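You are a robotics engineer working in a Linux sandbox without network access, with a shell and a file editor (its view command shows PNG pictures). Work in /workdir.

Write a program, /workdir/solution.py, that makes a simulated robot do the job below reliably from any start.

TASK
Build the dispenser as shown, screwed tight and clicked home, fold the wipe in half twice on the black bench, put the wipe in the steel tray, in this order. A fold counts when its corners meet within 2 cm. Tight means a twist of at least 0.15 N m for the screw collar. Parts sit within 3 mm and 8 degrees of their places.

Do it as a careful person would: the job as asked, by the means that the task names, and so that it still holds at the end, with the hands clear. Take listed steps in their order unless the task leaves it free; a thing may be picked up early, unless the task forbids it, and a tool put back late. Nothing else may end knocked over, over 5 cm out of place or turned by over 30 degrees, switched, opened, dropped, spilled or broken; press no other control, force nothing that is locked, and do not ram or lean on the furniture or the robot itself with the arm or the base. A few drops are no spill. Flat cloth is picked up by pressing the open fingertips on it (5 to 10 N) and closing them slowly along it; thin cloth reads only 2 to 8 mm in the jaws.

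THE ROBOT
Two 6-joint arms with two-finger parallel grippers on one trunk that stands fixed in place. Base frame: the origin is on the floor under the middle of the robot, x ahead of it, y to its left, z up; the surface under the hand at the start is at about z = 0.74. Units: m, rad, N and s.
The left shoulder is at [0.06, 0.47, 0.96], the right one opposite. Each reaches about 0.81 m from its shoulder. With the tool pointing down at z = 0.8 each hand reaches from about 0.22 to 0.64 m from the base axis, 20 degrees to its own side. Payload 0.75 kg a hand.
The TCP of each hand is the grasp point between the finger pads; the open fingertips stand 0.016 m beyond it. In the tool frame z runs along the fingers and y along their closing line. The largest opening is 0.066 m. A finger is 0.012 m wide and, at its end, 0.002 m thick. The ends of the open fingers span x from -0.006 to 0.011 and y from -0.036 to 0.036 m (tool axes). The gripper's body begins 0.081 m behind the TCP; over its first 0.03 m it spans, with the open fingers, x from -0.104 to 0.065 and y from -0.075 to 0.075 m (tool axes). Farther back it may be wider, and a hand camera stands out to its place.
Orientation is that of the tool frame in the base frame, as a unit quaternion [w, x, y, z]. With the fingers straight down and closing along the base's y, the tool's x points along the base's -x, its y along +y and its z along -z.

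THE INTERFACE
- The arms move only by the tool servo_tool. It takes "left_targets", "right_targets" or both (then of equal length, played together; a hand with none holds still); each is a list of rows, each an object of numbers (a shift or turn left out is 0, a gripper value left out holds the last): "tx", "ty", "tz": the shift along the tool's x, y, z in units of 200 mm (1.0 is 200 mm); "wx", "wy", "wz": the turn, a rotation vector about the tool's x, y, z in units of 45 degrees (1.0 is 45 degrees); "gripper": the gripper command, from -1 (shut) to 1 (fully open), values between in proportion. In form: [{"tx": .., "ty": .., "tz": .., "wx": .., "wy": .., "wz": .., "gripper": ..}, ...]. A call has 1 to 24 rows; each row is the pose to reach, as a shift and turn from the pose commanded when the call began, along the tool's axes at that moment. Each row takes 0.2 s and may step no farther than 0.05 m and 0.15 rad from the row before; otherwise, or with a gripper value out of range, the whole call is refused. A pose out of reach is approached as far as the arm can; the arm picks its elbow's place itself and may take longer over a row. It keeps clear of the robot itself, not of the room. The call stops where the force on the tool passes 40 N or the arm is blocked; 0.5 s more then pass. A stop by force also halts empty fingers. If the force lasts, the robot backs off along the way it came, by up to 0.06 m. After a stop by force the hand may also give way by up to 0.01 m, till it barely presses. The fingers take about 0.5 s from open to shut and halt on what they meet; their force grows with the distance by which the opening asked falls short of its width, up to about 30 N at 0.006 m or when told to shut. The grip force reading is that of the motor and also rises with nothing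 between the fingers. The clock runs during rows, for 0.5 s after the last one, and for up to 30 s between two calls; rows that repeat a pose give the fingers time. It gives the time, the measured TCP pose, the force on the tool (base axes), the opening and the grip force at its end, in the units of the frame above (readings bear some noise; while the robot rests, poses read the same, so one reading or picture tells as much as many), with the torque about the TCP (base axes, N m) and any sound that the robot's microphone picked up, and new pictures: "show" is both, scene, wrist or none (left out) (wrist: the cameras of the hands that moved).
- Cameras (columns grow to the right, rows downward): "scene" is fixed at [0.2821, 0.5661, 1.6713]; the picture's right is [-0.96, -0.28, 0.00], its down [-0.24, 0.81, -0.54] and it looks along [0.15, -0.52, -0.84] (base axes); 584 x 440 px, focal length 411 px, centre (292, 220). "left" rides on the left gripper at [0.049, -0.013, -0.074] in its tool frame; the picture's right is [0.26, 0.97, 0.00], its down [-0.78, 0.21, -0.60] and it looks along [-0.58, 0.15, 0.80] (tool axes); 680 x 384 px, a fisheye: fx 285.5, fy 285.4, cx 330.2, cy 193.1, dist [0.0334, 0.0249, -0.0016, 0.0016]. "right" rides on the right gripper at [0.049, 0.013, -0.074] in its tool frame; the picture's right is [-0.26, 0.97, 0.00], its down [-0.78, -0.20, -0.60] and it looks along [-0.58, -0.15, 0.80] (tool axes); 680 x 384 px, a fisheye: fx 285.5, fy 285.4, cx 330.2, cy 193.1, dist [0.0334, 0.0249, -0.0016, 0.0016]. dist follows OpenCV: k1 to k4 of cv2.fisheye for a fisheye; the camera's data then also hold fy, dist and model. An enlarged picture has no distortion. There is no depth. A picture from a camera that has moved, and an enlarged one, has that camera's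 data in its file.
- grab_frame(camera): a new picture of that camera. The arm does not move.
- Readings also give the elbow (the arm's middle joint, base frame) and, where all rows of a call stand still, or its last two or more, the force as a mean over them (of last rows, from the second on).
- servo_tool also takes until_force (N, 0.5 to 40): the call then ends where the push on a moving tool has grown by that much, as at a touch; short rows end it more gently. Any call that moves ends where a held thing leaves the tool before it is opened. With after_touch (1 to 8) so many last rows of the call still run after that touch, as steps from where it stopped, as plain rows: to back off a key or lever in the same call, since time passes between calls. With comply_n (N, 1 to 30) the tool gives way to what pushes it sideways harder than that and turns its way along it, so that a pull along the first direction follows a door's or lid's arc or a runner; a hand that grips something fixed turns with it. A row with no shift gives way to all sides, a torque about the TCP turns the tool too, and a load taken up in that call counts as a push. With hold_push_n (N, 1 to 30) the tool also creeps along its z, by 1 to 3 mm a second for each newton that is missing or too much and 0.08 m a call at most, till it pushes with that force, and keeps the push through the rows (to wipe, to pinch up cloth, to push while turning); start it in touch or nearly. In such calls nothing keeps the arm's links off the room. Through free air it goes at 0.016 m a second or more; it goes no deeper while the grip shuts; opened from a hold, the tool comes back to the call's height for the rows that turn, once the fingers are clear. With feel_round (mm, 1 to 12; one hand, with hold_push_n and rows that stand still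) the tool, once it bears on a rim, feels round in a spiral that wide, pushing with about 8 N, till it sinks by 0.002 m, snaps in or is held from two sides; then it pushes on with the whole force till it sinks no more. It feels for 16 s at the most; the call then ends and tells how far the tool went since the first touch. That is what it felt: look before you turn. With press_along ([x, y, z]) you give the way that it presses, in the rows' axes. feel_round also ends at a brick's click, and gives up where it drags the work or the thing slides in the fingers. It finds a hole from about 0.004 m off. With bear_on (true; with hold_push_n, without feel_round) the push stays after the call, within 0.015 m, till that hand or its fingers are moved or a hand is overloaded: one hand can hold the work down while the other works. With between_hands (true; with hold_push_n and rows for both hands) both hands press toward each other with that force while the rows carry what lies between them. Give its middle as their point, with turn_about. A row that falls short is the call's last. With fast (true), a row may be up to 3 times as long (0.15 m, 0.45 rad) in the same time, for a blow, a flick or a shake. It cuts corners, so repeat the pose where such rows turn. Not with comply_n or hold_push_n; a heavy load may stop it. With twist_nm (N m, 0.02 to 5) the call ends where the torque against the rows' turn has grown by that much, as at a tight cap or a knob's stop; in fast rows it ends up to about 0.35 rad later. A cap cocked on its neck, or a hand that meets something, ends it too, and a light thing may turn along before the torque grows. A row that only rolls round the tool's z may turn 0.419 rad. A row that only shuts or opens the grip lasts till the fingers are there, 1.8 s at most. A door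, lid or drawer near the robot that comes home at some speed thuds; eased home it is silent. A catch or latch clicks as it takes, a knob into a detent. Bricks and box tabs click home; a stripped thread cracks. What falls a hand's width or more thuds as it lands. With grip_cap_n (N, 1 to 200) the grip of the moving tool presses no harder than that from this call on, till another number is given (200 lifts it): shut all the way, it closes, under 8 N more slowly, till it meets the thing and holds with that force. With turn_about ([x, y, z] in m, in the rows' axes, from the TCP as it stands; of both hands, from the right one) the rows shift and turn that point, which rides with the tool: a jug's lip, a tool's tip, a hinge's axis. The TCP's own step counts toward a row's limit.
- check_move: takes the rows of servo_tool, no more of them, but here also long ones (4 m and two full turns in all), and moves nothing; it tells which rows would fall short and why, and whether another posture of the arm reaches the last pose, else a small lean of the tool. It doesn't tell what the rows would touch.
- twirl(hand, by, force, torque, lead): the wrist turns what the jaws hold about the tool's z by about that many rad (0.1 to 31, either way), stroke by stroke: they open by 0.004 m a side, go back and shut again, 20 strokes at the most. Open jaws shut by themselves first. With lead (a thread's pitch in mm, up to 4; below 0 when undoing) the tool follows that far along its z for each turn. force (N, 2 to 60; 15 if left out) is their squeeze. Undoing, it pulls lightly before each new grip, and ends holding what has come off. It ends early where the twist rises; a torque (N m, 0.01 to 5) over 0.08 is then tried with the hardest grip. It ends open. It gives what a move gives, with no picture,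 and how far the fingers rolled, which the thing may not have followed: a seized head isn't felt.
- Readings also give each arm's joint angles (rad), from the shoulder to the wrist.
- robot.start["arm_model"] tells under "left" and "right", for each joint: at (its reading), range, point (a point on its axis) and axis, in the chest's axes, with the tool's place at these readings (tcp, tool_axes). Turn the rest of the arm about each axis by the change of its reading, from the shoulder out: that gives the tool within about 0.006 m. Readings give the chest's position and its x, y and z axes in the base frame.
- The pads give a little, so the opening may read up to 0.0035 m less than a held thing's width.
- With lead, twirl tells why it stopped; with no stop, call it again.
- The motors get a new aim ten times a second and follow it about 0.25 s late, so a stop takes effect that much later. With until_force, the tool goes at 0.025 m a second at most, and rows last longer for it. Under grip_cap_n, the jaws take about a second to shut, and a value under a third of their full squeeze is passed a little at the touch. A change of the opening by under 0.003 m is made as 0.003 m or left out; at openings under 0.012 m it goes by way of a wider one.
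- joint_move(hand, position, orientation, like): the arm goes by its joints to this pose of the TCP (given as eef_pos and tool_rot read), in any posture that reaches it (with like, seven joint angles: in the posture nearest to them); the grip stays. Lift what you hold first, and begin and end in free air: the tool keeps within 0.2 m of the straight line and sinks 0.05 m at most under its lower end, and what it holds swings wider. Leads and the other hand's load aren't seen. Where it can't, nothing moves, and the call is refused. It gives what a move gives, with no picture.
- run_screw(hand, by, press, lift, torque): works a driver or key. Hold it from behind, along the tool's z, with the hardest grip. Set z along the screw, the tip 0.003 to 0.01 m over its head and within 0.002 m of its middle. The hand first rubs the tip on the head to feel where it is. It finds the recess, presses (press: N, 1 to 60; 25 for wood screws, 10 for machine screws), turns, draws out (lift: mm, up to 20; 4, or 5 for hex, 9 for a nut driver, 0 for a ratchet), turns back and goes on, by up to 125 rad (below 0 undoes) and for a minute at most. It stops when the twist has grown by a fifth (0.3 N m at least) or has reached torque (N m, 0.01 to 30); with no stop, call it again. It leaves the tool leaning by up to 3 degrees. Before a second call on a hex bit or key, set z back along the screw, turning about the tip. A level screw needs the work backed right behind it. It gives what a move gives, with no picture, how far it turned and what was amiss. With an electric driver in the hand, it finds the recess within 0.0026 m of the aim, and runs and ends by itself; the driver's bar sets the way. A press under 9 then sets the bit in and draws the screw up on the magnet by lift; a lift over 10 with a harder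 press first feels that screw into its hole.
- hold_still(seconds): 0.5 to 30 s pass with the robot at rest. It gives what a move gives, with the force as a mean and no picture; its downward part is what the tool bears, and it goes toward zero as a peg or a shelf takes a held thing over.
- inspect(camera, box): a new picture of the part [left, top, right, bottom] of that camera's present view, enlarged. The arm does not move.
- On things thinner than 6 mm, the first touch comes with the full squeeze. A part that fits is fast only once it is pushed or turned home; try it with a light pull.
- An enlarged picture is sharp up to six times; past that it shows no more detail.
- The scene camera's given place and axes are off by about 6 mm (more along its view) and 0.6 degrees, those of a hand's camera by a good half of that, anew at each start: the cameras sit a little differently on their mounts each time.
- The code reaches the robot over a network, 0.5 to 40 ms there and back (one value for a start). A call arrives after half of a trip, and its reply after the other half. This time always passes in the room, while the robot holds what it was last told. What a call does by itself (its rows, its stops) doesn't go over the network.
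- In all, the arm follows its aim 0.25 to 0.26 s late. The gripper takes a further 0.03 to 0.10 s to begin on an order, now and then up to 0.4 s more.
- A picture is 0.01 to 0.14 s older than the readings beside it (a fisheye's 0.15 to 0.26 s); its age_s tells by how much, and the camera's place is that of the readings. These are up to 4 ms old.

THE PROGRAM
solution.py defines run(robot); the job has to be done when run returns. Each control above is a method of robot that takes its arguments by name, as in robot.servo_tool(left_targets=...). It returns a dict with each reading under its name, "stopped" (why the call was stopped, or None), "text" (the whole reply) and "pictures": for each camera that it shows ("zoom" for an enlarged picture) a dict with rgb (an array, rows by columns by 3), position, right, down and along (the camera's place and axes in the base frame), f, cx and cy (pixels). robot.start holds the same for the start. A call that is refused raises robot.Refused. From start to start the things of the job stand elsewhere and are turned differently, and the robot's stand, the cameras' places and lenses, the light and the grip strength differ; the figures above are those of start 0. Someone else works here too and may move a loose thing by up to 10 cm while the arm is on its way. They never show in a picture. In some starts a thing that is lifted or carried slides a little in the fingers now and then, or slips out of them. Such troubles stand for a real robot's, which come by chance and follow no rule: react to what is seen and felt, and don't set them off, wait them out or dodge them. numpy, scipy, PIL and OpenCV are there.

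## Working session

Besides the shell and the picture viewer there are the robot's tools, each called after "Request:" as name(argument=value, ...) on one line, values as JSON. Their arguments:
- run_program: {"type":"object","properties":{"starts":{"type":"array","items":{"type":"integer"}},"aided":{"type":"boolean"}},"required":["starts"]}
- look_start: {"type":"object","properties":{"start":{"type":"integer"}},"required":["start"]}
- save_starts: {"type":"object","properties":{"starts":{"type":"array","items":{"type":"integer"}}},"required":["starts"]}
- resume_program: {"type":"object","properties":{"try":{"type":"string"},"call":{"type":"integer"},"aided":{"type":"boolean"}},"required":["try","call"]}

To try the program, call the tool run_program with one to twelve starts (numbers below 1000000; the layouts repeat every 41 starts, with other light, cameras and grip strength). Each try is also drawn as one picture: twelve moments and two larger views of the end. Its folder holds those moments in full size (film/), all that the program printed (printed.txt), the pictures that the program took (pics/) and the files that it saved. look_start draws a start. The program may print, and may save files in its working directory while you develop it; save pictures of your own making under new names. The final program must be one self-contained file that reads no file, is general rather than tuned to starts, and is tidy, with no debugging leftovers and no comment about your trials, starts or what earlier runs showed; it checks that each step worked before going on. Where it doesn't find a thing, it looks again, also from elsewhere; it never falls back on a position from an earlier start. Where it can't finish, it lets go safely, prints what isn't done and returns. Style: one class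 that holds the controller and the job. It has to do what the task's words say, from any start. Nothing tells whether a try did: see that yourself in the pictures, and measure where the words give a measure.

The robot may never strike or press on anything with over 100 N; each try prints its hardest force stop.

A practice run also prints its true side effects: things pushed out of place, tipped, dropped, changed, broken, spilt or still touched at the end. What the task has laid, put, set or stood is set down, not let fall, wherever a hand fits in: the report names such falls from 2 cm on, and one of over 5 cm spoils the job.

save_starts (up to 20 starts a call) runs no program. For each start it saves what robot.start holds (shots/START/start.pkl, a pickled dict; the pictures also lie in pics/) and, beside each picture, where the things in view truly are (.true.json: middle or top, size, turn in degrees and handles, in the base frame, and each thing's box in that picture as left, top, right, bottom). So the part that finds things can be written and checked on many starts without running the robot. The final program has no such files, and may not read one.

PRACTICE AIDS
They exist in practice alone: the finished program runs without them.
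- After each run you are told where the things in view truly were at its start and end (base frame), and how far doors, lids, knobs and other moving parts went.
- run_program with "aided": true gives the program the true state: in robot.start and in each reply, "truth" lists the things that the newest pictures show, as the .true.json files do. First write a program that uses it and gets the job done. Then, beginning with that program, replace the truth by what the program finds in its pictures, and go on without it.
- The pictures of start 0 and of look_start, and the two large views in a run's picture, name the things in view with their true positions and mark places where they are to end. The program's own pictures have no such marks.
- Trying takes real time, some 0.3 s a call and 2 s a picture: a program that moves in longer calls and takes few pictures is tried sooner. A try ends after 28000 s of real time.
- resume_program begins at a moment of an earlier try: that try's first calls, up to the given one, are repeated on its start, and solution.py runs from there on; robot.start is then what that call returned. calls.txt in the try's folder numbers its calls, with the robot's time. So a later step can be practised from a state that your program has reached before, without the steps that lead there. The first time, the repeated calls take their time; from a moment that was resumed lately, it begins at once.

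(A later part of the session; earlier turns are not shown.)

```bash
cd /workdir && wc -l src/*
```

```text
   106 src/00_head.py
    72 src/05_shapes.py
   111 src/06_parts.py
    37 src/10_class.py
   227 src/20_arm.py
   223 src/30_vision.py
   199 src/40_survey.py
   111 src/50_plan.py
   473 src/60_build.py
   558 src/70_wipe.py
    30 src/80_job.py
     4 src/90_run.py
  2151 total
```

```bash
cd /workdir && cat src/70_wipe.py | head -520
```

```text
    # ------------------------------------------------------------------ seeing the wipe

    @staticmethod
    def paleness(view, colours):
        """How much brighter and bluer than the bench in a view these colours are: about 1 for the wipe."""
        pixels = view.rgb[::4, ::4].reshape(-1, 3)
        share = pixels[:, 1] / np.percentile(pixels[:, 1], 98)
        ratios = np.log((colours + 5) / (np.median(pixels[np.abs(share - 0.48) < 0.17], axis=0) + 5))
        red, green, blue = np.moveaxis(ratios, -1, 0)
        return np.maximum(green, 0.1 * green) + 1.4 * np.maximum(green + blue - 2 * red, 0)

    def cloth(self, views, centre, reach, cell):
        """Points of the largest pale patch on the bench within reach of a centre, and points seen to be bare."""
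        counts = np.full(2, 4 * int(reach / cell / 2))
        origin = centre[:2] - (counts - 1) * cell / 2
        points = np.dstack([origin + np.moveaxis(np.indices(counts), 0, 2) * cell, np.full(counts, BENCH)])
        votes = 0
        for view in views:
            image, weight = self.chart(view, origin, cell, counts, BENCH + 0.003)
            votes += weight * np.sign(self.paleness(view, cv2.GaussianBlur(image, (0, 0), 0.8)) - 0.5)
        free = (self.room_at(points) > 0) & (np.abs(apply(inverse(self.places['tray'].pose), points)).max(2) > 0.112)
        patches, _ = ndimage.label(ndimage.binary_opening((votes > 0) & free))
        return points[patches == np.bincount(patches.ravel(), minlength=2)[1:].argmax() + 1], points[votes < 0]

    def overlook(self, centre, aside=0.0):
        """Three pictures from the right hand, high over a spot or a little to one side of it."""
        arm = self.right
        way = azimuth(centre - arm.shoulder) + aside
        spot = arm.shoulder + heading(way) * np.clip(norm((centre - arm.shoulder)[:2]) - 0.12, 0.3, 0.45)
        return self.tour(arm, [(*spot[:2], 0.97, way + yaw, lean, way) for yaw, lean in ((0.6, 0), (0, -0.35), (-0.6, 0))])

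    def find_tray(self):
        """See where the tray stands now, and map the room that is left over the bench."""
        last = self.places.pop('tray', None)
        views = self.overlook(last.pose[:3, 3]) if last else []
        if not (last and self.locate('tray', views, (last.pose[:3, 3], 0.13))
                or self.locate('tray', views + self.tour(self.right, STATIONS['right']), TRAY_AREA)):
            raise Mishap('the tray is nowhere to be seen')
        self.map_room()

    def find_wipe(self):
        """Look down on the wipe; gives its corners, in the order of the supposed outline whose sides it has."""
        centre, views = self.outlines[0].mean(0), []
        for aside in (0, 0.25, -0.25):
            views += self.overlook(centre, aside)
            points, bare = self.cloth(views, centre, 0.32, 0.002)
            self.show_cloth('wipe', views, centre, 0.32, 0.002, points)  # dev
            for outline in self.outlines if len(points) > 2000 else ():
                centre, corner = points.mean(0), self.corner(outline, 0, 1)
                first = self.bisector(corner) + np.pi
                first += wrap(np.radians(cv2.minAreaRect(points[:, :2].astype(np.float32))[2] + 45) - first, np.pi / 2)
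                ways = first - np.sign(np.linalg.det(corner)) * np.arange(4) * np.pi / 2
                seen = np.array([self.apex(points, heading(way)) for way in ways])
                beside = np.vstack([seen + 0.012 * heading(ways + side) for side in (-np.pi / 2, np.pi / 2)])
                whole = cKDTree(bare).query(beside)[0].max() < 0.005
                self.note('OUTLINE', *seen[:, :2], self.sides(seen), self.sides(outline), whole)  # dev
                if np.abs(self.sides(seen) - self.sides(outline)).max() < 0.035 and (whole or aside < 0):
                    self.outlines = [seen]
                    return seen
        raise Unfinished("the wipe doesn't lie flat and square")

    @staticmethod
    def sides(outline):
        return norm(outline - np.roll(outline, -1, axis=0))

    @staticmethod
    def apex(points, outward):
        """Where the two edges meet that bound the points at a right-angled corner."""
        sides = [heading(azimuth(outward) + way * np.pi / 4) for way in (-1, 1)]
        near = points[points @ outward > (points @ outward).max() - 0.018]
        return Z * BENCH + sum(side * np.percentile(near @ side, 99) for side in sides)

    def find_corner(self, arm, corner, reach, bluntness=0.02):
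        """How far from its supposed place the hand's camera shows a corner of the wipe, or None if it doesn't."""
        view, point = self.look(arm), corner[:3, 3]
        points, bare = self.cloth([view], point, reach + 0.025, 0.001)
        self.show_cloth('corner', [view], point, reach + 0.025, 0.001, points, corner)  # dev
        if len(points) < 300:
            return None
        apex = self.apex(points, -heading(self.bisector(corner)))
        self.seen(arm, corner, apex - point, np.sum(norm(bare - apex) < 0.015), norm(points - apex).min())  # dev
        plain = np.sum(norm(bare - apex) < 0.015) > 100 and norm(points - apex).min() < bluntness
        return apex - point if plain and norm(apex - point) < reach else None

    # ------------------------------------------------------------------ planning for the wipe

    @staticmethod
    def corner(outline, index, other):
        """The frame of a corner of an outline: its y runs along the edge to the other corner, its x along the second."""
        edges = unit(outline[[(2 * index - other) % 4, other % 4]] - outline[index])
        return pose(outline[index], np.vstack([edges, Z]).T)

    @staticmethod
    def bisector(corner):
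        return azimuth(corner[:, 0] + corner[:, 1])

    @staticmethod
    def halved_pose(outline):
        """The frame of the halved wipe: in the middle of its open side, with x toward the crease."""
        return pose(outline[:2].mean(0), turn(Z * (azimuth(outline[0] - outline[1]) - np.pi / 2)))

    @staticmethod
    def tiptoe(point, yaws, leans):
        """Tool poses with the fingertips at a point; a lean is a level vector, as long as the fingers lean that way."""
        T = np.zeros((*np.shape(leans)[:-1], 4, 4)) + np.eye(4)
        turns = Rotation.from_rotvec(np.cross(leans, Z)) * Rotation.from_rotvec(np.multiply.outer(yaws, Z))
        T[..., :3, :3] = turns.as_matrix() @ downward(0)
        return shifted(T, point - T[..., :3, :3] @ TIP + Z * 0.005 * np.abs(T[..., 2, :1]))

    def posture(self, stance):
        return self.joints(stance.arm, self.tiptoe(stance.point, stance.yaw, stance.lean))

    def map_room(self):
        """Note for each cell over the bench how far it is from the nearest thing."""
        tops, rim = np.full(MAP_SIZE[:2], -1), apply(self.places['tray'].pose, resample(FORMS['tray'].lines[0], CELL)[0])
        cells = np.clip(np.round((np.vstack([self.obstacles('tray'), rim]) - MAP_ORIGIN) / CELL).astype(int), 0, MAP_SIZE - 1)
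        np.maximum.at(tops, tuple(cells[:, :2].T), cells[:, 2])
        self.room = ndimage.distance_transform_edt(ndimage.grey_closing(tops, 5)[..., None] < np.arange(MAP_SIZE[2])) * CELL

    def room_at(self, points):
        cells = np.clip(((points - MAP_ORIGIN) / CELL + 0.5).astype(int), 0, MAP_SIZE - 1)
        return self.room[cells[..., 0], cells[..., 1], cells[..., 2]]

    def spare_room(self, outline):
        """How far the wipe would lie from the things on the bench and from its front edge."""
        rim = resample(outline, 0.015)[0]
        return min(self.room_at(rim).min(), outline[:, 0].min() - self.places['nest'].pose[0, 3] + NEST_SETBACK)

    def leeway(self, arm, point, postures, opening):
        """The room round hand and forearm in each posture with the fingertips at a point, and the hand's probes."""
        q = postures + arm.errors[:6]
        elbow = Rotation.from_euler('ZY', np.c_[q[:, 0], q[:, 1] + q[:, 2]])
        turns = (elbow * Rotation.from_euler('ZYZ', q[:, 3:])).as_matrix().transpose(0, 2, 1)
        point = point + Z * 0.005 * np.abs(turns[:, :1, 2:])
        hand = point + (HAND_PROBES[:, :3] + np.outer(HAND_PROBES[:, 4], Y * opening) - TIP) @ turns
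        forearm = point - [TIP + Z * arm.lengths[2]] @ turns - elbow.apply(Z)[:, None] * np.arange(0, 0.25, 0.04)[:, None]
        rooms = np.minimum(self.room_at(hand), hand[..., 2] - BENCH + 0.012) - HAND_PROBES[:, 3]
        return np.minimum(rooms.min(1), self.room_at(forearm).min(1) - 0.05), hand

    def stance(self, arm, corner, gap, spots, yaws, leans, costs, opening=0.02, before=None):
        """The cheapest of these yaws and leans with which the fingertips can stand at spots in a corner's frame.

        The hand keeps within gap of the fingertips on the side of the other hand, and clear of things on its way
        from the stance before. A cost of 100 or more means that it is out of easy reach or short of room.
        """
        yaws = yaws + np.zeros(len(leans))
        for point in apply(corner, spots):
            T = self.tiptoe(point, yaws, leans)
            q, strain = self.joints(arm, T), self.strain(arm, T)
            costs = costs + strain ** 2 + 100 * (strain > 0.95) * strain + 100 * (np.abs(q[:, 5] - q[:, 0] + yaws) > np.pi)
            q, yaws, leans, costs = (each[costs < costs.min() + 50] for each in (q, yaws, leans, costs))
            room, hand = self.leeway(arm, point, q, opening)
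            room = np.minimum(room, gap - ((hand - point) @ corner[:3, 1]).max(1))
            for share in (0.25, 0.5, 0.75) if before else ():
                between = point + share * (before.point - point), q + share * (self.posture(before) - q)
                room = np.minimum(room, self.leeway(arm, *between, opening)[0] + 0.005)
            costs = costs + 0.5 * np.exp(-np.maximum(room, 0) / 0.01) + (room < 0) * (100 - 1e4 * room)
        best = costs.argmin()
        return Record(arm=arm, point=apply(corner, spots[0]), yaw=yaws[best], lean=leans[best], cost=costs[best])

    def pinching(self, route):
        """The stance for pinching the wipe at the start of a route, with a fingertip down on either side of the corner."""
        style, inward = route.style, self.bisector(route.source)
        skews, tilts = np.mgrid[-style.skew:style.skew + 0.01:0.1, -1:1:41j].reshape(2, -1)
        spots, leans = np.outer([style.bite, style.bite + style.give], X + Y), heading(route.yaw + skews) * tilts[:, None]
        costs = 2.5 * norm(leans - heading(inward) * style.lean) ** 2 + 500 * skews ** 2
        stance = self.stance(route.arm, route.source, style.gap, spots, route.yaw + skews, leans, costs, style.opening)
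        return self.displaced(stance, heading(inward - np.pi / 2) * 1.8 * style.bite * (stance.yaw - route.yaw))

    def pressing(self, arm, frame, spots, yaw):
        """The stance for pressing both open fingertips on spots of the wipe."""
        leans = np.outer(np.arange(-20, 21) * 0.05, heading(yaw))
        return self.stance(arm, frame, np.inf, spots, yaw, leans, norm(leans) ** 2, OPENING)

    def passing(self, route, stop, before=None, watch=False):
        """The stance at a stop of a hand's route; with watch, its camera shows the bench round the target."""
        target, pinch, (*spot, swivel, over, care) = route.target, route.pinch, stop
        side, twists = np.sign(np.linalg.det(target)), TWISTS if before else [0]
        wanted = (turn(Z * (route.turn + side * swivel)) @ turn(np.cross(Z, route.source[:3, 0]) * over)
                  @ self.tiptoe(0, pinch.yaw, pinch.lean)[:3, :3])
        rest, rough = downward(0) @ wanted.T @ TILTS, pinch.yaw + route.turn + side * (swivel + 0.62 * over)
        yaws = rough + np.clip(wrap(azimuth(rest[:, 0] + np.cross(rest[:, 1], Z)) - rough), -0.5, 0.5)
        yaws, leans = np.add.outer(twists, yaws).ravel(), np.tile(LEANS, (len(twists), 1))
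        T = self.tiptoe(apply(target, spot), yaws, leans)
        costs = care * np.arccos(np.clip((np.sum(T[:, :3, :3] * wanted, (1, 2)) - 1) / 2, -1, 1)) ** 2
        costs += 3 * np.repeat(twists, len(LEANS)) ** 2
        if watch:
            here, around = self.tool(route.arm), apply(target, lathe((0, 15), (0, 40))[::6])
            around = apply(here, (around - T[:, None, :3, 3]) @ T[:, :3, :3]).reshape(-1, 3)
            costs -= 5 * self.in_sight(self.imagine(route.arm, here), around).reshape(len(T), -1).mean(1)
        stance = self.stance(route.arm, target, route.style.gap, [spot], yaws, leans, costs, before=before)  # dev
        stance.rest = np.degrees(np.abs(turn_vector(self.tiptoe(0, stance.yaw, stance.lean)[:3, :3] @ wanted.T) @ target[:3, 1::-1]))  # dev
        return stance  # dev
        return self.stance(route.arm, target, route.style.gap, [spot], yaws, leans, costs, before=before)

    def plan_route(self, arm, source, target, style, limit):
        """How a hand, either way round, can bring a part of the wipe from source to target at a cost under the limit."""
        best, way = Record(cost=np.inf), azimuth(source[:3, 3] - arm.shoulder)
        if limit <= 0 or max(norm(T[:2, 3] - arm.shoulder[:2]) for T in (source, target)) > REACH:
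            return best
        for yaw in way + wrap(self.bisector(source) - way + np.array([0, np.pi])):
            route = Record(arm=arm, source=source, target=target, style=style, yaw=yaw,
                           turn=wrap(azimuth(target[:, 1]) - azimuth(source[:, 1])))
            route.pinch, ends = self.pinching(route), [stops[-1] for stops, _, _ in style.legs.values()]
            route.cost = route.pinch.cost
            for stop in (ends[-1], *ends[:-1][:2]):
                if route.cost < min(limit, best.cost):
                    route.cost += self.passing(route, stop).cost
            if route.cost < min(limit, best.cost):
                best = route
        return best

    def plan_routes(self, before, after, sources, targets, style, limit):
        """How both hands can bring two corners of one outline to two corners of another."""
        plan = Record(cost=0, routes=[])
        for arm, way in zip(self.arms, (1, -1)):
            plan.routes.append(self.plan_route(arm, self.corner(before, *sources[::way]), self.corner(after, *targets[::way]),
                                               style, limit - plan.cost))
            plan.cost += plan.routes[-1].cost
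        return plan

    def plan_laying(self, outline, limit):
        """How to draw the folded wipe by its closed corner over the rim of the tray and into its middle."""
        best, tray, source = Record(cost=np.inf), self.places['tray'].pose, self.corner(outline, 2, 3)
        for way in np.pi / 2 + wrap(azimuth(tray[:, 0]), np.pi / 2) + np.array([-0.6, 0.6]):
            change = wrap(way - self.bisector(source))
            target = pose(tray[:3, 3] - heading(way) * 0.105 - Y * 0.008, turn(Z * change) @ source[:3, :3])
            tail = apply(source, (0.07, 0.07, 0)) - target[:3, 3]
            cost = 2 * change ** 2 + 30 * np.cross(tail, heading(way))[2] ** 2
< truncated lines 231-274 >
...          options.append((site.cost + 0.04 / site.room + SLIDING + length, change, site))
        for cost, change, site in sorted(options, key=lambda option: option[0])[:12]:
            shares = np.linspace(0, 1, int(max(norm(change[:3]) / 0.04, abs(change[5]) / 0.3)) + 2)
            poses = [shifted(turned(start, change[3:] * share, outline.mean(0)), change[:3] * share) for share in shares]
            if cost > min(limit, best.cost) or any(self.spare_room(apply(T, HALVED)) < 0.004 for T in poses[1:]):
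                continue
            ahead = change[:3] @ start[:3, :3]
            spot = HALVED.mean(0) + ahead / (norm(ahead) + 0.1 * abs(change[5]) + 0.001) * [0.03, 0.08, 0]
            for arm, yaw in product(self.arms, np.arange(-4, 5) * np.pi / 2 + azimuth(start[:, 0])):
                total, stances = cost + 2 * np.sin(yaw - azimuth(start[:, 0])) ** 2, []
                for T, share in zip(poses, shares):
                    if total < min(limit, best.cost):
                        stances.append(self.pressing(arm, T, [spot], yaw + change[5] * share))
                        total += stances[-1].cost
                if total < min(limit, best.cost):
                    best = Record(cost=total, work=self.slide, routes=stances, result=site.outline)
        return best

    def plan_first_fold(self, outline, limit):
        """How to lift the open wipe by one side, lay half of it down and bring that side back onto the other."""
        best = Record(cost=np.inf)
        for site, i in product(self.sites, range(4)):
            way, bound = 1 if outline[i - 1, 1] > outline[i, 1] else -1, min(limit, best.cost) - 0.04 / site.room
            if abs(wrap(azimuth(site.outline[1] - site.outline[0]) - azimuth(outline[i] - outline[i - 1]))) < 1.3:
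                plan = self.plan_routes(outline, site.outline, [(i - 1) % 4, i][::way], [0, 1][::way], FIRST_FOLD,
                                        bound - min(site.cost, self.sites[0].cost + SLIDING))
                cost = plan.cost + min(site.cost, self.plan_slide(site.outline, min(site.cost, bound - plan.cost)).cost)
                if cost < bound:
                    best = Record(cost=cost + 0.04 / site.room, work=self.fold_once, routes=plan.routes, result=site.outline)
        return best

    # ------------------------------------------------------------------ handling the wipe

    @staticmethod
    def displaced(stance, shift):
        return Record(**{**vars(stance), 'point': stance.point + shift})

    def hover(self, stance, opening):
        self.travel(stance.arm, self.tiptoe(stance.point + Z * 0.035, stance.yaw, stance.lean), opening)

    def make_way(self, stance):
        """Take the other hand away if it is near where this one is to work."""
        other = self.arms[stance.arm is self.left]
        if norm(self.tool(other)[:3, 3] - stance.point) < 0.3:
            self.park(other)

    def touch_down(self, stance):
        """Set the open fingertips on the bench and bear on them; gives how far they have strayed as they landed."""
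        arm, goal = stance.arm, self.tiptoe(stance.point, stance.yaw, stance.lean)
        self.move(arm, shifted(goal, Z * 0.012), speed=0.01, relax=True)
        self.settle(arm, shifted(goal, Z * 0.012), TIP, 0.0015)
        self.move(arm, shifted(goal, -Z * 0.001), speed=0.005, free=False, steady=True)
        for _ in range(4):
            before = self.tool(arm)
            self.press(arm, TIP, 4)
            self.note('touch', arm.name, offset(goal, before, TIP)[:3], offset(goal, self.tool(arm), TIP)[:3], 'roll', self.tool(arm)[2, 1], arm.force)  # dev
            if offset(before, self.tool(arm), TIP)[2] > -0.0012:
                break
        return offset(goal, self.tool(arm), TIP)[:3] * [1, 1, 0]

    def gather(self, routes):
        """Shut the jaws slowly along the bench, giving way inward as the corners rise between them."""
        starts = [self.tool(route.arm) for route in routes]
        for _ in range(4):
            widths, moves = np.r_[np.arange(0, max(route.arm.width for route in routes), 0.005)[::-1], 0, 0], []
            for route, start in zip(routes, starts):
                arm, give = route.arm, route.source[:3, :3] @ (X + Y) * route.style.give
                openings = np.minimum(widths, arm.width)
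                path = [self.joints(arm, shifted(start, give * (1 - opening / route.style.opening))) for opening in openings]
                moves.append((arm, path + self.loading(arm, TIP, 3), openings))
            if not self.drive(moves, free=False, steady=True, grip_cap_n=200)['stopped']:
                break

    def carry(self, stops, speed, force=0.0):
        """Move the hands together through the stops, each a list of stances; the fingertips go straight."""
        arms, postures, rows = [stance.arm for stance in stops[0]], np.array([list(map(self.posture, stop)) for stop in stops]), []
        for before, after in zip(postures, postures[1:]):
            ends = [(self.tool(arm, a), self.tool(arm, b)) for arm, a, b in zip(arms, before, after)]
            length = max(max(norm(offset(A, B, TIP)[:3]) / speed, angle_between(A, B) / max(0.08, 2.4 * speed)) for A, B in ends)
            for share in self.eased(length):
                poses = map(self.tool, arms, before + share * (after - before))
                rows.append([self.joints(arm, shifted(T, apply(A + share * (B - A) - T, TIP)))
                             for arm, T, (A, B) in zip(arms, poses, ends)])
        paths = np.swapaxes(np.add(rows, [self.loading(arm, TIP, force) for arm in arms]), 0, 1)
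        for _ in range(4):
            if not self.drive([(arm, path, None) for arm, path in zip(arms, paths)], free=False)['stopped']:
                return
            paths = paths[:, sum(norm(path - arm.q) for arm, path in zip(arms, paths)).argmin():]
        raise Mishap('a hand is blocked')

    def follow(self, routes, leg):
        """Move the hands through a leg of their routes."""
        ways, ((*stops, last), speed, watchers) = [], routes[0].style.legs[leg]
        for index, route in enumerate(routes):
            way = [route.stance]
            for stop in stops:
                way.append(self.passing(route, stop, way[-1]))
            route.stance = self.passing(route, last, way[-1], index < watchers)
            ways.append(way + [route.stance])
        self.note('stances', leg, *[[(round(s.cost), 'bend', *map(round, s.rest), 'yaw', round(np.degrees(s.yaw)), *(np.linalg.solve(r.target[:3, :3], s.lean)[:2] * 100).round().astype(int).tolist()) for s in way[1:]] for r, way in zip(routes, ways)])  # dev
        self.carry(list(zip(*ways)), speed)
        self.probe('wipe', leg)  # dev

    def straddle(self, route, deeper):
        """Set a hand's fingertips on either side of the corner that it is to pinch."""
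        self.hover(self.pinching(route), route.style.opening)
        miss = self.find_corner(route.arm, route.source, 0.04)
        if miss is None:
            self.hover(self.displaced(self.pinching(route), route.source[:3, :3] @ [-0.012, -0.012, 0.025]), route.style.opening)
            miss = self.find_corner(route.arm, route.source, 0.04)
        if miss is None:
            raise Mishap('a corner of the wipe is not where it was')
        route.source, route.misses = shifted(route.source, miss), route.misses + [miss]
        route.stance = route.pinch = self.displaced(self.pinching(route), route.source[:3, :3] @ (X + Y) * deeper)
        self.note('stance', route.arm.name, route.stance.point, 'yaw', np.degrees(route.stance.yaw), 'lean', route.stance.lean @ heading(self.bisector(route.source)), 'cost', route.stance.cost, 'seen', miss)  # dev
        stray = self.touch_down(route.stance)
        if norm(stray) > 0.0022:
            self.touch_down(self.displaced(route.stance, -0.8 * stray))

    def pinch(self, routes):
        """Take hold of the wipe where the routes begin and lift it a little."""
        self.routes = routes  # dev
        for route, firm in zip(routes, routes[0].style.firm):
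            route.firm, route.misses = firm, []
        for attempt in range(5):
            for route in routes:
                self.straddle(route, 0.0015 * min(attempt, 2))
            self.gather(routes)
            down = [self.displaced(route.stance, apply(self.tool(route.arm), TIP) - route.stance.point) for route in routes]
            for route, stance in zip(routes, down):
                route.stance = self.displaced(stance, route.source[:3, :3] @ [0.005, 0, 0.035])
            self.carry([down, [route.stance for route in routes]], 0.012)
            for route in routes:
                self.anchor(route.arm)
            self.note('WIDTHS', *[route.arm.width for route in routes])  # dev
            routes = [route for route in routes if not (route.firm if attempt < 2 else 0.0006) < route.arm.width < 0.012]
            if not routes:
                return
        raise Mishap("the wipe can't be pinched")

    def release(self, routes):
        """Open the jaws no more than the cloth needs and draw the fingers out of it."""
        for stance in (route.stance for route in routes):
            self.settle(stance.arm, self.tiptoe(stance.point, stance.yaw, stance.lean), TIP, 0.002)
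        self.probe('wipe', 'down')  # dev
        self.call('servo_tool', **{route.arm.name + '_targets': [{'gripper': self.grip_value(route.style.slack)}] * 3
                                   for route in routes})
        for route in routes:
            self.carry([[route.stance], [self.displaced(route.stance, route.target[:3, :3] @ route.style.exit)]], 0.01)
        self.probe('wipe', 'laid')  # dev

    def aim_at_corners(self, routes, reach, bluntness):
        """Look where the two corners lie that the held ones are to meet; tells whether they lie flat and near by."""
        misses = [self.find_corner(route.arm, route.target, reach, bluntness) for route in routes]
        if any(miss is None for miss in misses):
            return False
        along = routes[0].target[:3, 0]
        ahead = np.outer(misses @ along, along)
        for route, shift in zip(routes, ahead + (misses - ahead).mean(0)):
            route.target = shifted(route.target, shift)
        return True

    def fold_once(self, routes):
        """Let the open wipe hang from two corners, lay its lower half on the bench and the upper half on that."""
        self.pinch(routes)
        for attempt in range(4):
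            for leg in ('hang', 'land', 'return'):
                self.follow(routes, leg)
            if self.aim_at_corners(routes, 0.045 + 0.01 * attempt, 0.005 + 0.003 * attempt):
                break
        self.follow(routes, 'approach')
        self.aim_at_corners(routes, 0.03, 0.008)
        self.follow(routes, 'lay')
        self.release(routes)

    def fold_again(self, routes):
        """Draw the halved wipe back by one end, turn that end over onto the other and smooth the open side."""
        (first, second), along, across = routes, *routes[0].target[:3, :2].T
        self.pinch(routes)
        misses = [route.misses[0] for route in routes]
        skew = along * (along @ (misses[1] - misses[0]))
        first.target, second.target = shifted(first.target, misses[0]), shifted(second.target, misses[0] + skew)
        self.follow(routes, 'haul')
        self.follow(routes, 'return')
        miss = self.find_corner(first.arm, shifted(first.target, along * 0.022), 0.06)
        ahead, aside = (0, 0) if miss is None else (0.82 * miss @ along, 0.85 * miss @ across)
        second.target, pivot = shifted(second.target, -2 * skew), apply(first.target, (0.27, 0.07, 0))
        for route in routes:
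            route.target = shifted(turned(route.target, np.cross(across, along) * aside / 0.24, pivot), along * ahead)
        self.follow(routes, 'lay')
        self.release(routes)
        self.smooth(first.target)
        self.probe('wipe', 'smooth')  # dev

    def smooth(self, corner):
        """Walk the fingertips from the crease to a corner: the rear one pins the wipe while the other strokes ahead."""
        options = [self.pressing(arm, corner, [(0.1, 0.02, 0), (0.03, 0.02, 0)], azimuth(corner[:, 1]) + half_turns * np.pi)
                   for arm in self.arms for half_turns in (-1, 0, 1)]
        stance, ahead = min(options, key=lambda option: option.cost), -corner[:3, 0]
        if stance.cost > 130:
            return
        arm, openings, start = stance.arm, np.linspace(0.013, 0.063, 10), self.tiptoe(stance.point, stance.yaw, stance.lean)
        self.note('smooth', arm.name, stance.cost, stance.lean)  # dev
        self.make_way(stance)
        self.hover(self.displaced(stance, Z * 0.005), openings[0])
        self.touch_down(self.displaced(stance, Z * 0.003))
        rear = stance.point - ahead * openings[0] / 2
        for step in range(3):
            way = 1 - 2 * (step % 2)
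            pin = rear + ahead * (step // 2 * np.ptp(openings) + step % 2 * openings[-1])
            pin[2] = BENCH + offset(start, self.tool(arm), TIP)[2] - abs(self.tool(arm)[2, 1]) * arm.width / 2 - 0.001
            widths, tilt = np.pad(openings[::way], 1, 'edge'), np.cross(ahead, Z) * way * 0.08
            path = [self.joints(arm, turned(shifted(start, pin - stance.point + ahead * way * width / 2), tilt, pin))
                    for width in widths]
            self.drive([(arm, path + self.loading(arm, TIP, 3), widths)], free=False)
            T = self.tool(arm)  # dev
            self.note('walk', step, *sorted([apply(inverse(corner) @ T, TIP + Y * s * arm.width / 2) for s in (1, -1)], key=lambda p: -p[0]), arm.force)  # dev
        self.rise(arm, 0.04)

    def slide(self, stances):
        """Press both fingertips on the wipe and take it along over the bench."""
        arm = stances[0].arm
        self.hover(stances[0], OPENING)
        self.touch_down(stances[0])
        for before, after in zip(stances, stances[1:]):
            sunk = offset(self.tiptoe(before.point, before.yaw, before.lean), self.tool(arm), TIP)[2]
            self.carry([[self.displaced(stance, Z * sunk)] for stance in (before, after)], 0.008, force=7)
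            self.note('slide', arm.name, offset(self.tiptoe(after.point, after.yaw, after.lean), self.tool(arm), TIP), arm.force)  # dev
        self.rise(arm, 0.04)
        self.probe('wipe', 'slid')  # dev

    def stand_back(self):
        """Let go of the wipe, if a hand still holds it, and take both hands away."""
        for arm in self.arms:
            if arm.width < 0.012:
                self.jaws(arm, 0.03)
        for arm in self.arms:
            self.park(arm)

    def fold_wipe(self):
        """Work on the wipe till a look shows it folded twice."""
        for attempt in range(8):
            self.stand_back()
            outline = self.find_wipe()
            folds = round(4 - self.sides(outline).sum() / SIDE)
            self.probe('wipe', 'found')  # dev
            if folds == 2:
```

```bash
cd /workdir && sed -n 229,276p src/70_wipe.py; echo ......; sed -n 513,560p src/70_wipe.py; cat src/00_head.py; cat src/80_job.py
```

```text
            tail = apply(source, (0.07, 0.07, 0)) - target[:3, 3]
            cost = 2 * change ** 2 + 30 * np.cross(tail, heading(way))[2] ** 2
            route = self.plan_route(self.right, source, target, TRAY_LAYING, min(limit, best.cost) - cost)
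            if route.cost < np.inf:
                best = Record(cost=cost + route.cost, routes=[route])
        return best

    def plan_second_fold(self, outline, limit):
        """How to turn one end of the halved wipe over onto the other; the first route is that on its open side."""
        best, outline = Record(cost=np.inf), apply(self.halved_pose(outline), HALVED)
        for end, haul in product(([0, 3], [1, 2]), HAULS):
            sources = sorted(end, key=lambda i: -outline[i, 1])
            targets = [i ^ 1 for i in sources]
            after = outline + unit(outline[sources[0]] - outline[targets[0]]) * haul
            after[sources] += 0.43 * (after[targets] - after[sources])
            room, bound = self.spare_room(after), min(limit, best.cost)
            if room > 0.008:
                plan = self.plan_routes(outline, after, sources, targets, SECOND_FOLD, bound)
                after[sources] = after[targets] + unit(after[sources] - after[targets]) * SIDE / 2
                result = after[sorted(targets) + end[::-1]]
                cost = plan.cost + 0.02 / room
                cost += self.plan_laying(result + Y * 0.025, bound - cost).cost
                if cost < bound:
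                    best = Record(cost=cost, work=self.fold_again, routes=plan.routes[::1 if sources == end else -1], result=result)
        return best

    def rate_sites(self):
        """Note the places that have room for the halved wipe, and what the second fold costs at and round each."""
        outlines = [apply(pose((x, y, BENCH), turn(Z * yaw)), HALVED)
                    for x, y, yaw in np.mgrid[0.22:0.62:0.02, -0.28:0.2:0.02, -np.pi:np.pi:np.pi / 12].reshape(3, -1).T]
        outlines.sort(key=lambda outline: norm(outline.mean(0)[:2] - [0.45, 0]))
        sites = [Record(outline=outline, room=room) for outline in outlines if (room := self.spare_room(outline)) > 0.015][:900]
        costs = np.array([self.plan_second_fold(site.outline, 60).cost for site in sites])
        ends = np.array([site.outline[:2].ravel() for site in sites])
        for site, cost, end in zip(sites, costs, ends):
            site.cost = cost + 40 / (1 + np.sum(costs[norm(ends - end) < 0.065] < np.inf))
        self.sites = sorted(sites, key=lambda site: site.cost)

    def plan_slide(self, outline, limit):
        """How one hand can slide the halved wipe to a place where it can be folded again."""
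        best, start, options = Record(cost=np.inf), self.halved_pose(outline), []
        for site in takewhile(lambda site: site.cost + SLIDING < limit, self.sites):
            change = offset(start, self.halved_pose(site.outline), HALVED.mean(0))
            length = 40 * norm(change[:3]) + 12 * abs(change[5])
            if length > 0.8:
                options.append((site.cost + 0.04 / site.room + SLIDING + length, change, site))
        for cost, change, site in sorted(options, key=lambda option: option[0])[:12]:
            shares = np.linspace(0, 1, int(max(norm(change[:3]) / 0.04, abs(change[5]) / 0.3)) + 2)
......
    def fold_wipe(self):
        """Work on the wipe till a look shows it folded twice."""
        for attempt in range(8):
            self.stand_back()
            outline = self.find_wipe()
            folds = round(4 - self.sides(outline).sum() / SIDE)
            self.probe('wipe', 'found')  # dev
            if folds == 2:
                return
            for limit in (100, 400):
                plan = (self.plan_first_fold, self.plan_second_fold)[folds](outline, limit)
                if folds == 1 and attempt < 5:
                    plan = min(plan, self.plan_slide(outline, min(limit, plan.cost)), key=lambda each: each.cost)
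                if plan.cost < np.inf:
                    break
            else:
                raise Unfinished('the arms have no room to fold the wipe')
            self.outlines.insert(0, plan.result)
            self.planned(plan)  # dev
            plan.work(plan.routes)
        raise Unfinished("the wipe doesn't stay folded")

    def lay_in_tray(self):
        """Draw the folded wipe into the tray and see that none of it is left outside."""
        self.stand_back()
        self.find_tray()
        plan = self.plan_laying(self.find_wipe(), 600)
        if plan.cost == np.inf:
            raise Unfinished("the folded wipe can't be reached")
        self.planned(plan)  # dev
        self.pinch(plan.routes)
        self.follow(plan.routes, 'lift')
        self.follow(plan.routes, 'lay')
        self.release(plan.routes)
        centre = self.places['tray'].pose[:3, 3]
        views = self.overlook(centre + Y * 0.1)
        self.locate('tray', views, (centre, 0.13))
        outside, _ = self.cloth(views, centre + Y * 0.1, 0.24, 0.002)
        self.show_cloth('tray', views, centre + Y * 0.1, 0.24, 0.002, outside)  # dev
        self.note('OUTSIDE', len(outside))  # dev
        if len(outside) > 1500:
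            raise Mishap('the wipe is not in the tray')

    def show_cloth(self, *words): pass  # dev
    def planned(self, *words): pass  # dev
    def seen(self, *words): pass  # dev
"""Build the alcohol dispenser, fold the wipe twice and lay it in the steel tray.

Poses are 4 x 4 matrices in the base frame; units are m, rad and N.
"""
from itertools import product, takewhile
from types import SimpleNamespace as Record

import cv2
import numpy as np
from scipy import ndimage
from scipy.spatial import ConvexHull, cKDTree
from scipy.spatial.transform import Rotation

X, Y, Z = np.eye(3)
BENCH = 0.74                # height of the bench top
FINGERTIP = 0.016           # how far the fingertips stand beyond the TCP
OPENING = 0.066             # largest opening of the jaws
PARTS_AREA = (0.50, 0.27), (0.31, 0.37)     # middle and half sizes of where things are looked for
WIPE_AREA = (0.48, -0.08), (0.20, 0.28)
TRAY_AREA = (0.48, -0.38), (0.20, 0.24)
LEAFLET_AREA = (0.82, 0.15), (0.16, 0.30)
STATIONS = {    # where the hands look from: x, y, z, yaw, lean and the azimuth of the lean
    'left': [(0.36, 0.24, 0.98, 0.0, 0.2, 3.1), (0.42, 0.12, 0.97, 0.9, 0.3, -1.6), (0.52, 0.32, 0.96, 1.3, 0.35, -0.3),
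             (0.55, 0.46, 0.97, 0.1, 0.2, 3.1), (0.34, 0.50, 0.97, -0.4, 0.35, 2.8), (0.33, 0.35, 0.96, -1.6, 0.25, 1.6),
             (0.56, 0.33, 0.95, -2.1, 0.35, 0.3), (0.47, 0.13, 0.98, -0.6, 0.1, -0.6), (0.44, 0.38, 0.98, 0.0, 0.1, 3.1)],
    'right': [(0.42, -0.35, 0.98, -0.9, 0.2, 2.2), (0.42, -0.42, 0.98, 0.6, 0.25, -2.2),
              (0.52, -0.22, 0.97, 1.7, 0.3, -0.5), (0.36, -0.12, 1.0, 1.2, 0.25, -2.4),
              (0.40, -0.06, 1.0, 0.0, 0.15, 2.5), (0.50, -0.05, 0.96, -1.2, 0.35, 1.2)]}
ROW_KEYS = ('tx', 'ty', 'tz', 'wx', 'wy', 'wz')


def unit(v):
    v = np.asarray(v, float)
    return v / np.maximum(np.linalg.norm(v, axis=-1, keepdims=True), 1e-12)


def norm(v):
    return np.linalg.norm(v, axis=-1)


def wrap(angle, period=2 * np.pi):
    return (angle + period / 2) % period - period / 2


def heading(angle):
    return np.stack([np.cos(angle), np.sin(angle), 0.0 * angle], axis=-1)


def azimuth(v):
    return np.arctan2(v[..., 1], v[..., 0])


def turn(vector):
    """Rotation matrix of a rotation vector."""
    return cv2.Rodrigues(np.asarray(vector, float))[0]


def turn_vector(matrix):
    return Rotation.from_matrix(matrix).as_rotvec()


def angle_between(A, B):
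    return np.arccos(np.clip((np.sum(A[:3, :3] * B[:3, :3]) - 1) / 2, -1, 1))


def pose(position=(0, 0, 0), rotation=np.eye(3)):
    T = np.eye(4)
    T[:3, :3], T[:3, 3] = rotation, position
    return T


def inverse(T):
    return pose(-T[:3, :3].T @ T[:3, 3], T[:3, :3].T)


def apply(T, points):
    return np.asarray(points) @ T[:3, :3].T + T[:3, 3]


def shifted(T, shift):
    moved = T.copy()
    moved[..., :3, 3] += shift
    return moved


def turned(T, vector, centre=None):
    """The pose turned by a rotation vector (base axes) about a point, by default its own origin."""
    centre = T[:3, 3] if centre is None else centre
    R = turn(vector)
    return pose(centre + R @ (T[:3, 3] - centre), R @ T[:3, :3])


def offset(A, B, point=(0, 0, 0)):
    """How far a point that rides with a pose shifts, and how far the pose turns, from A to B."""
    return np.r_[apply(B, point) - apply(A, point), turn_vector(B[:3, :3] @ A[:3, :3].T)]


def swing(a, b):
    """Shortest rotation vector that takes direction a to direction b."""
    axis = np.cross(a, b)
    return unit(axis) * np.arctan2(norm(axis), np.dot(a, b))


def downward(yaw, lean=0.0, toward=0.0):
    """Tool axes with the fingers down, turned by yaw, the fingers then leant toward an azimuth."""
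    return turn(np.cross(heading(toward), Z) * lean) @ turn(Z * yaw) @ np.diag([-1.0, 1.0, -1.0])

    # ------------------------------------------------------------------ the job

    def fold_twice(self):
        self.stand_back()
        self.outlines = [self.wipe_corners()]
        self.persist(self.find_tray, attempts=2)
        self.rate_sites()
        self.persist(self.fold_wipe, attempts=3)

    def withdraw(self):
        """Set down what the hands still hold and take them away."""
        try:
            if self.left.held:
                self.put_aside(self.left)
        except Mishap as mishap:
            print(f'While letting go, {mishap}.')
        self.stand_back()

    def work(self):
        steps = [('look over the bench', self.survey), ('build the dispenser', self.build_dispenser),
                 ('fold the wipe twice', self.fold_twice),
                 ('put the wipe in the tray', lambda: self.persist(self.lay_in_tray, attempts=3))]
        try:
            while steps:
                steps[0][1]()
                print(f'Done: {steps.pop(0)[0]}.')
        except (Unfinished, self.robot.Refused) as trouble:
            print(f"Not done: {', '.join(name for name, _ in steps)}, because {trouble}.")
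        self.withdraw()
```

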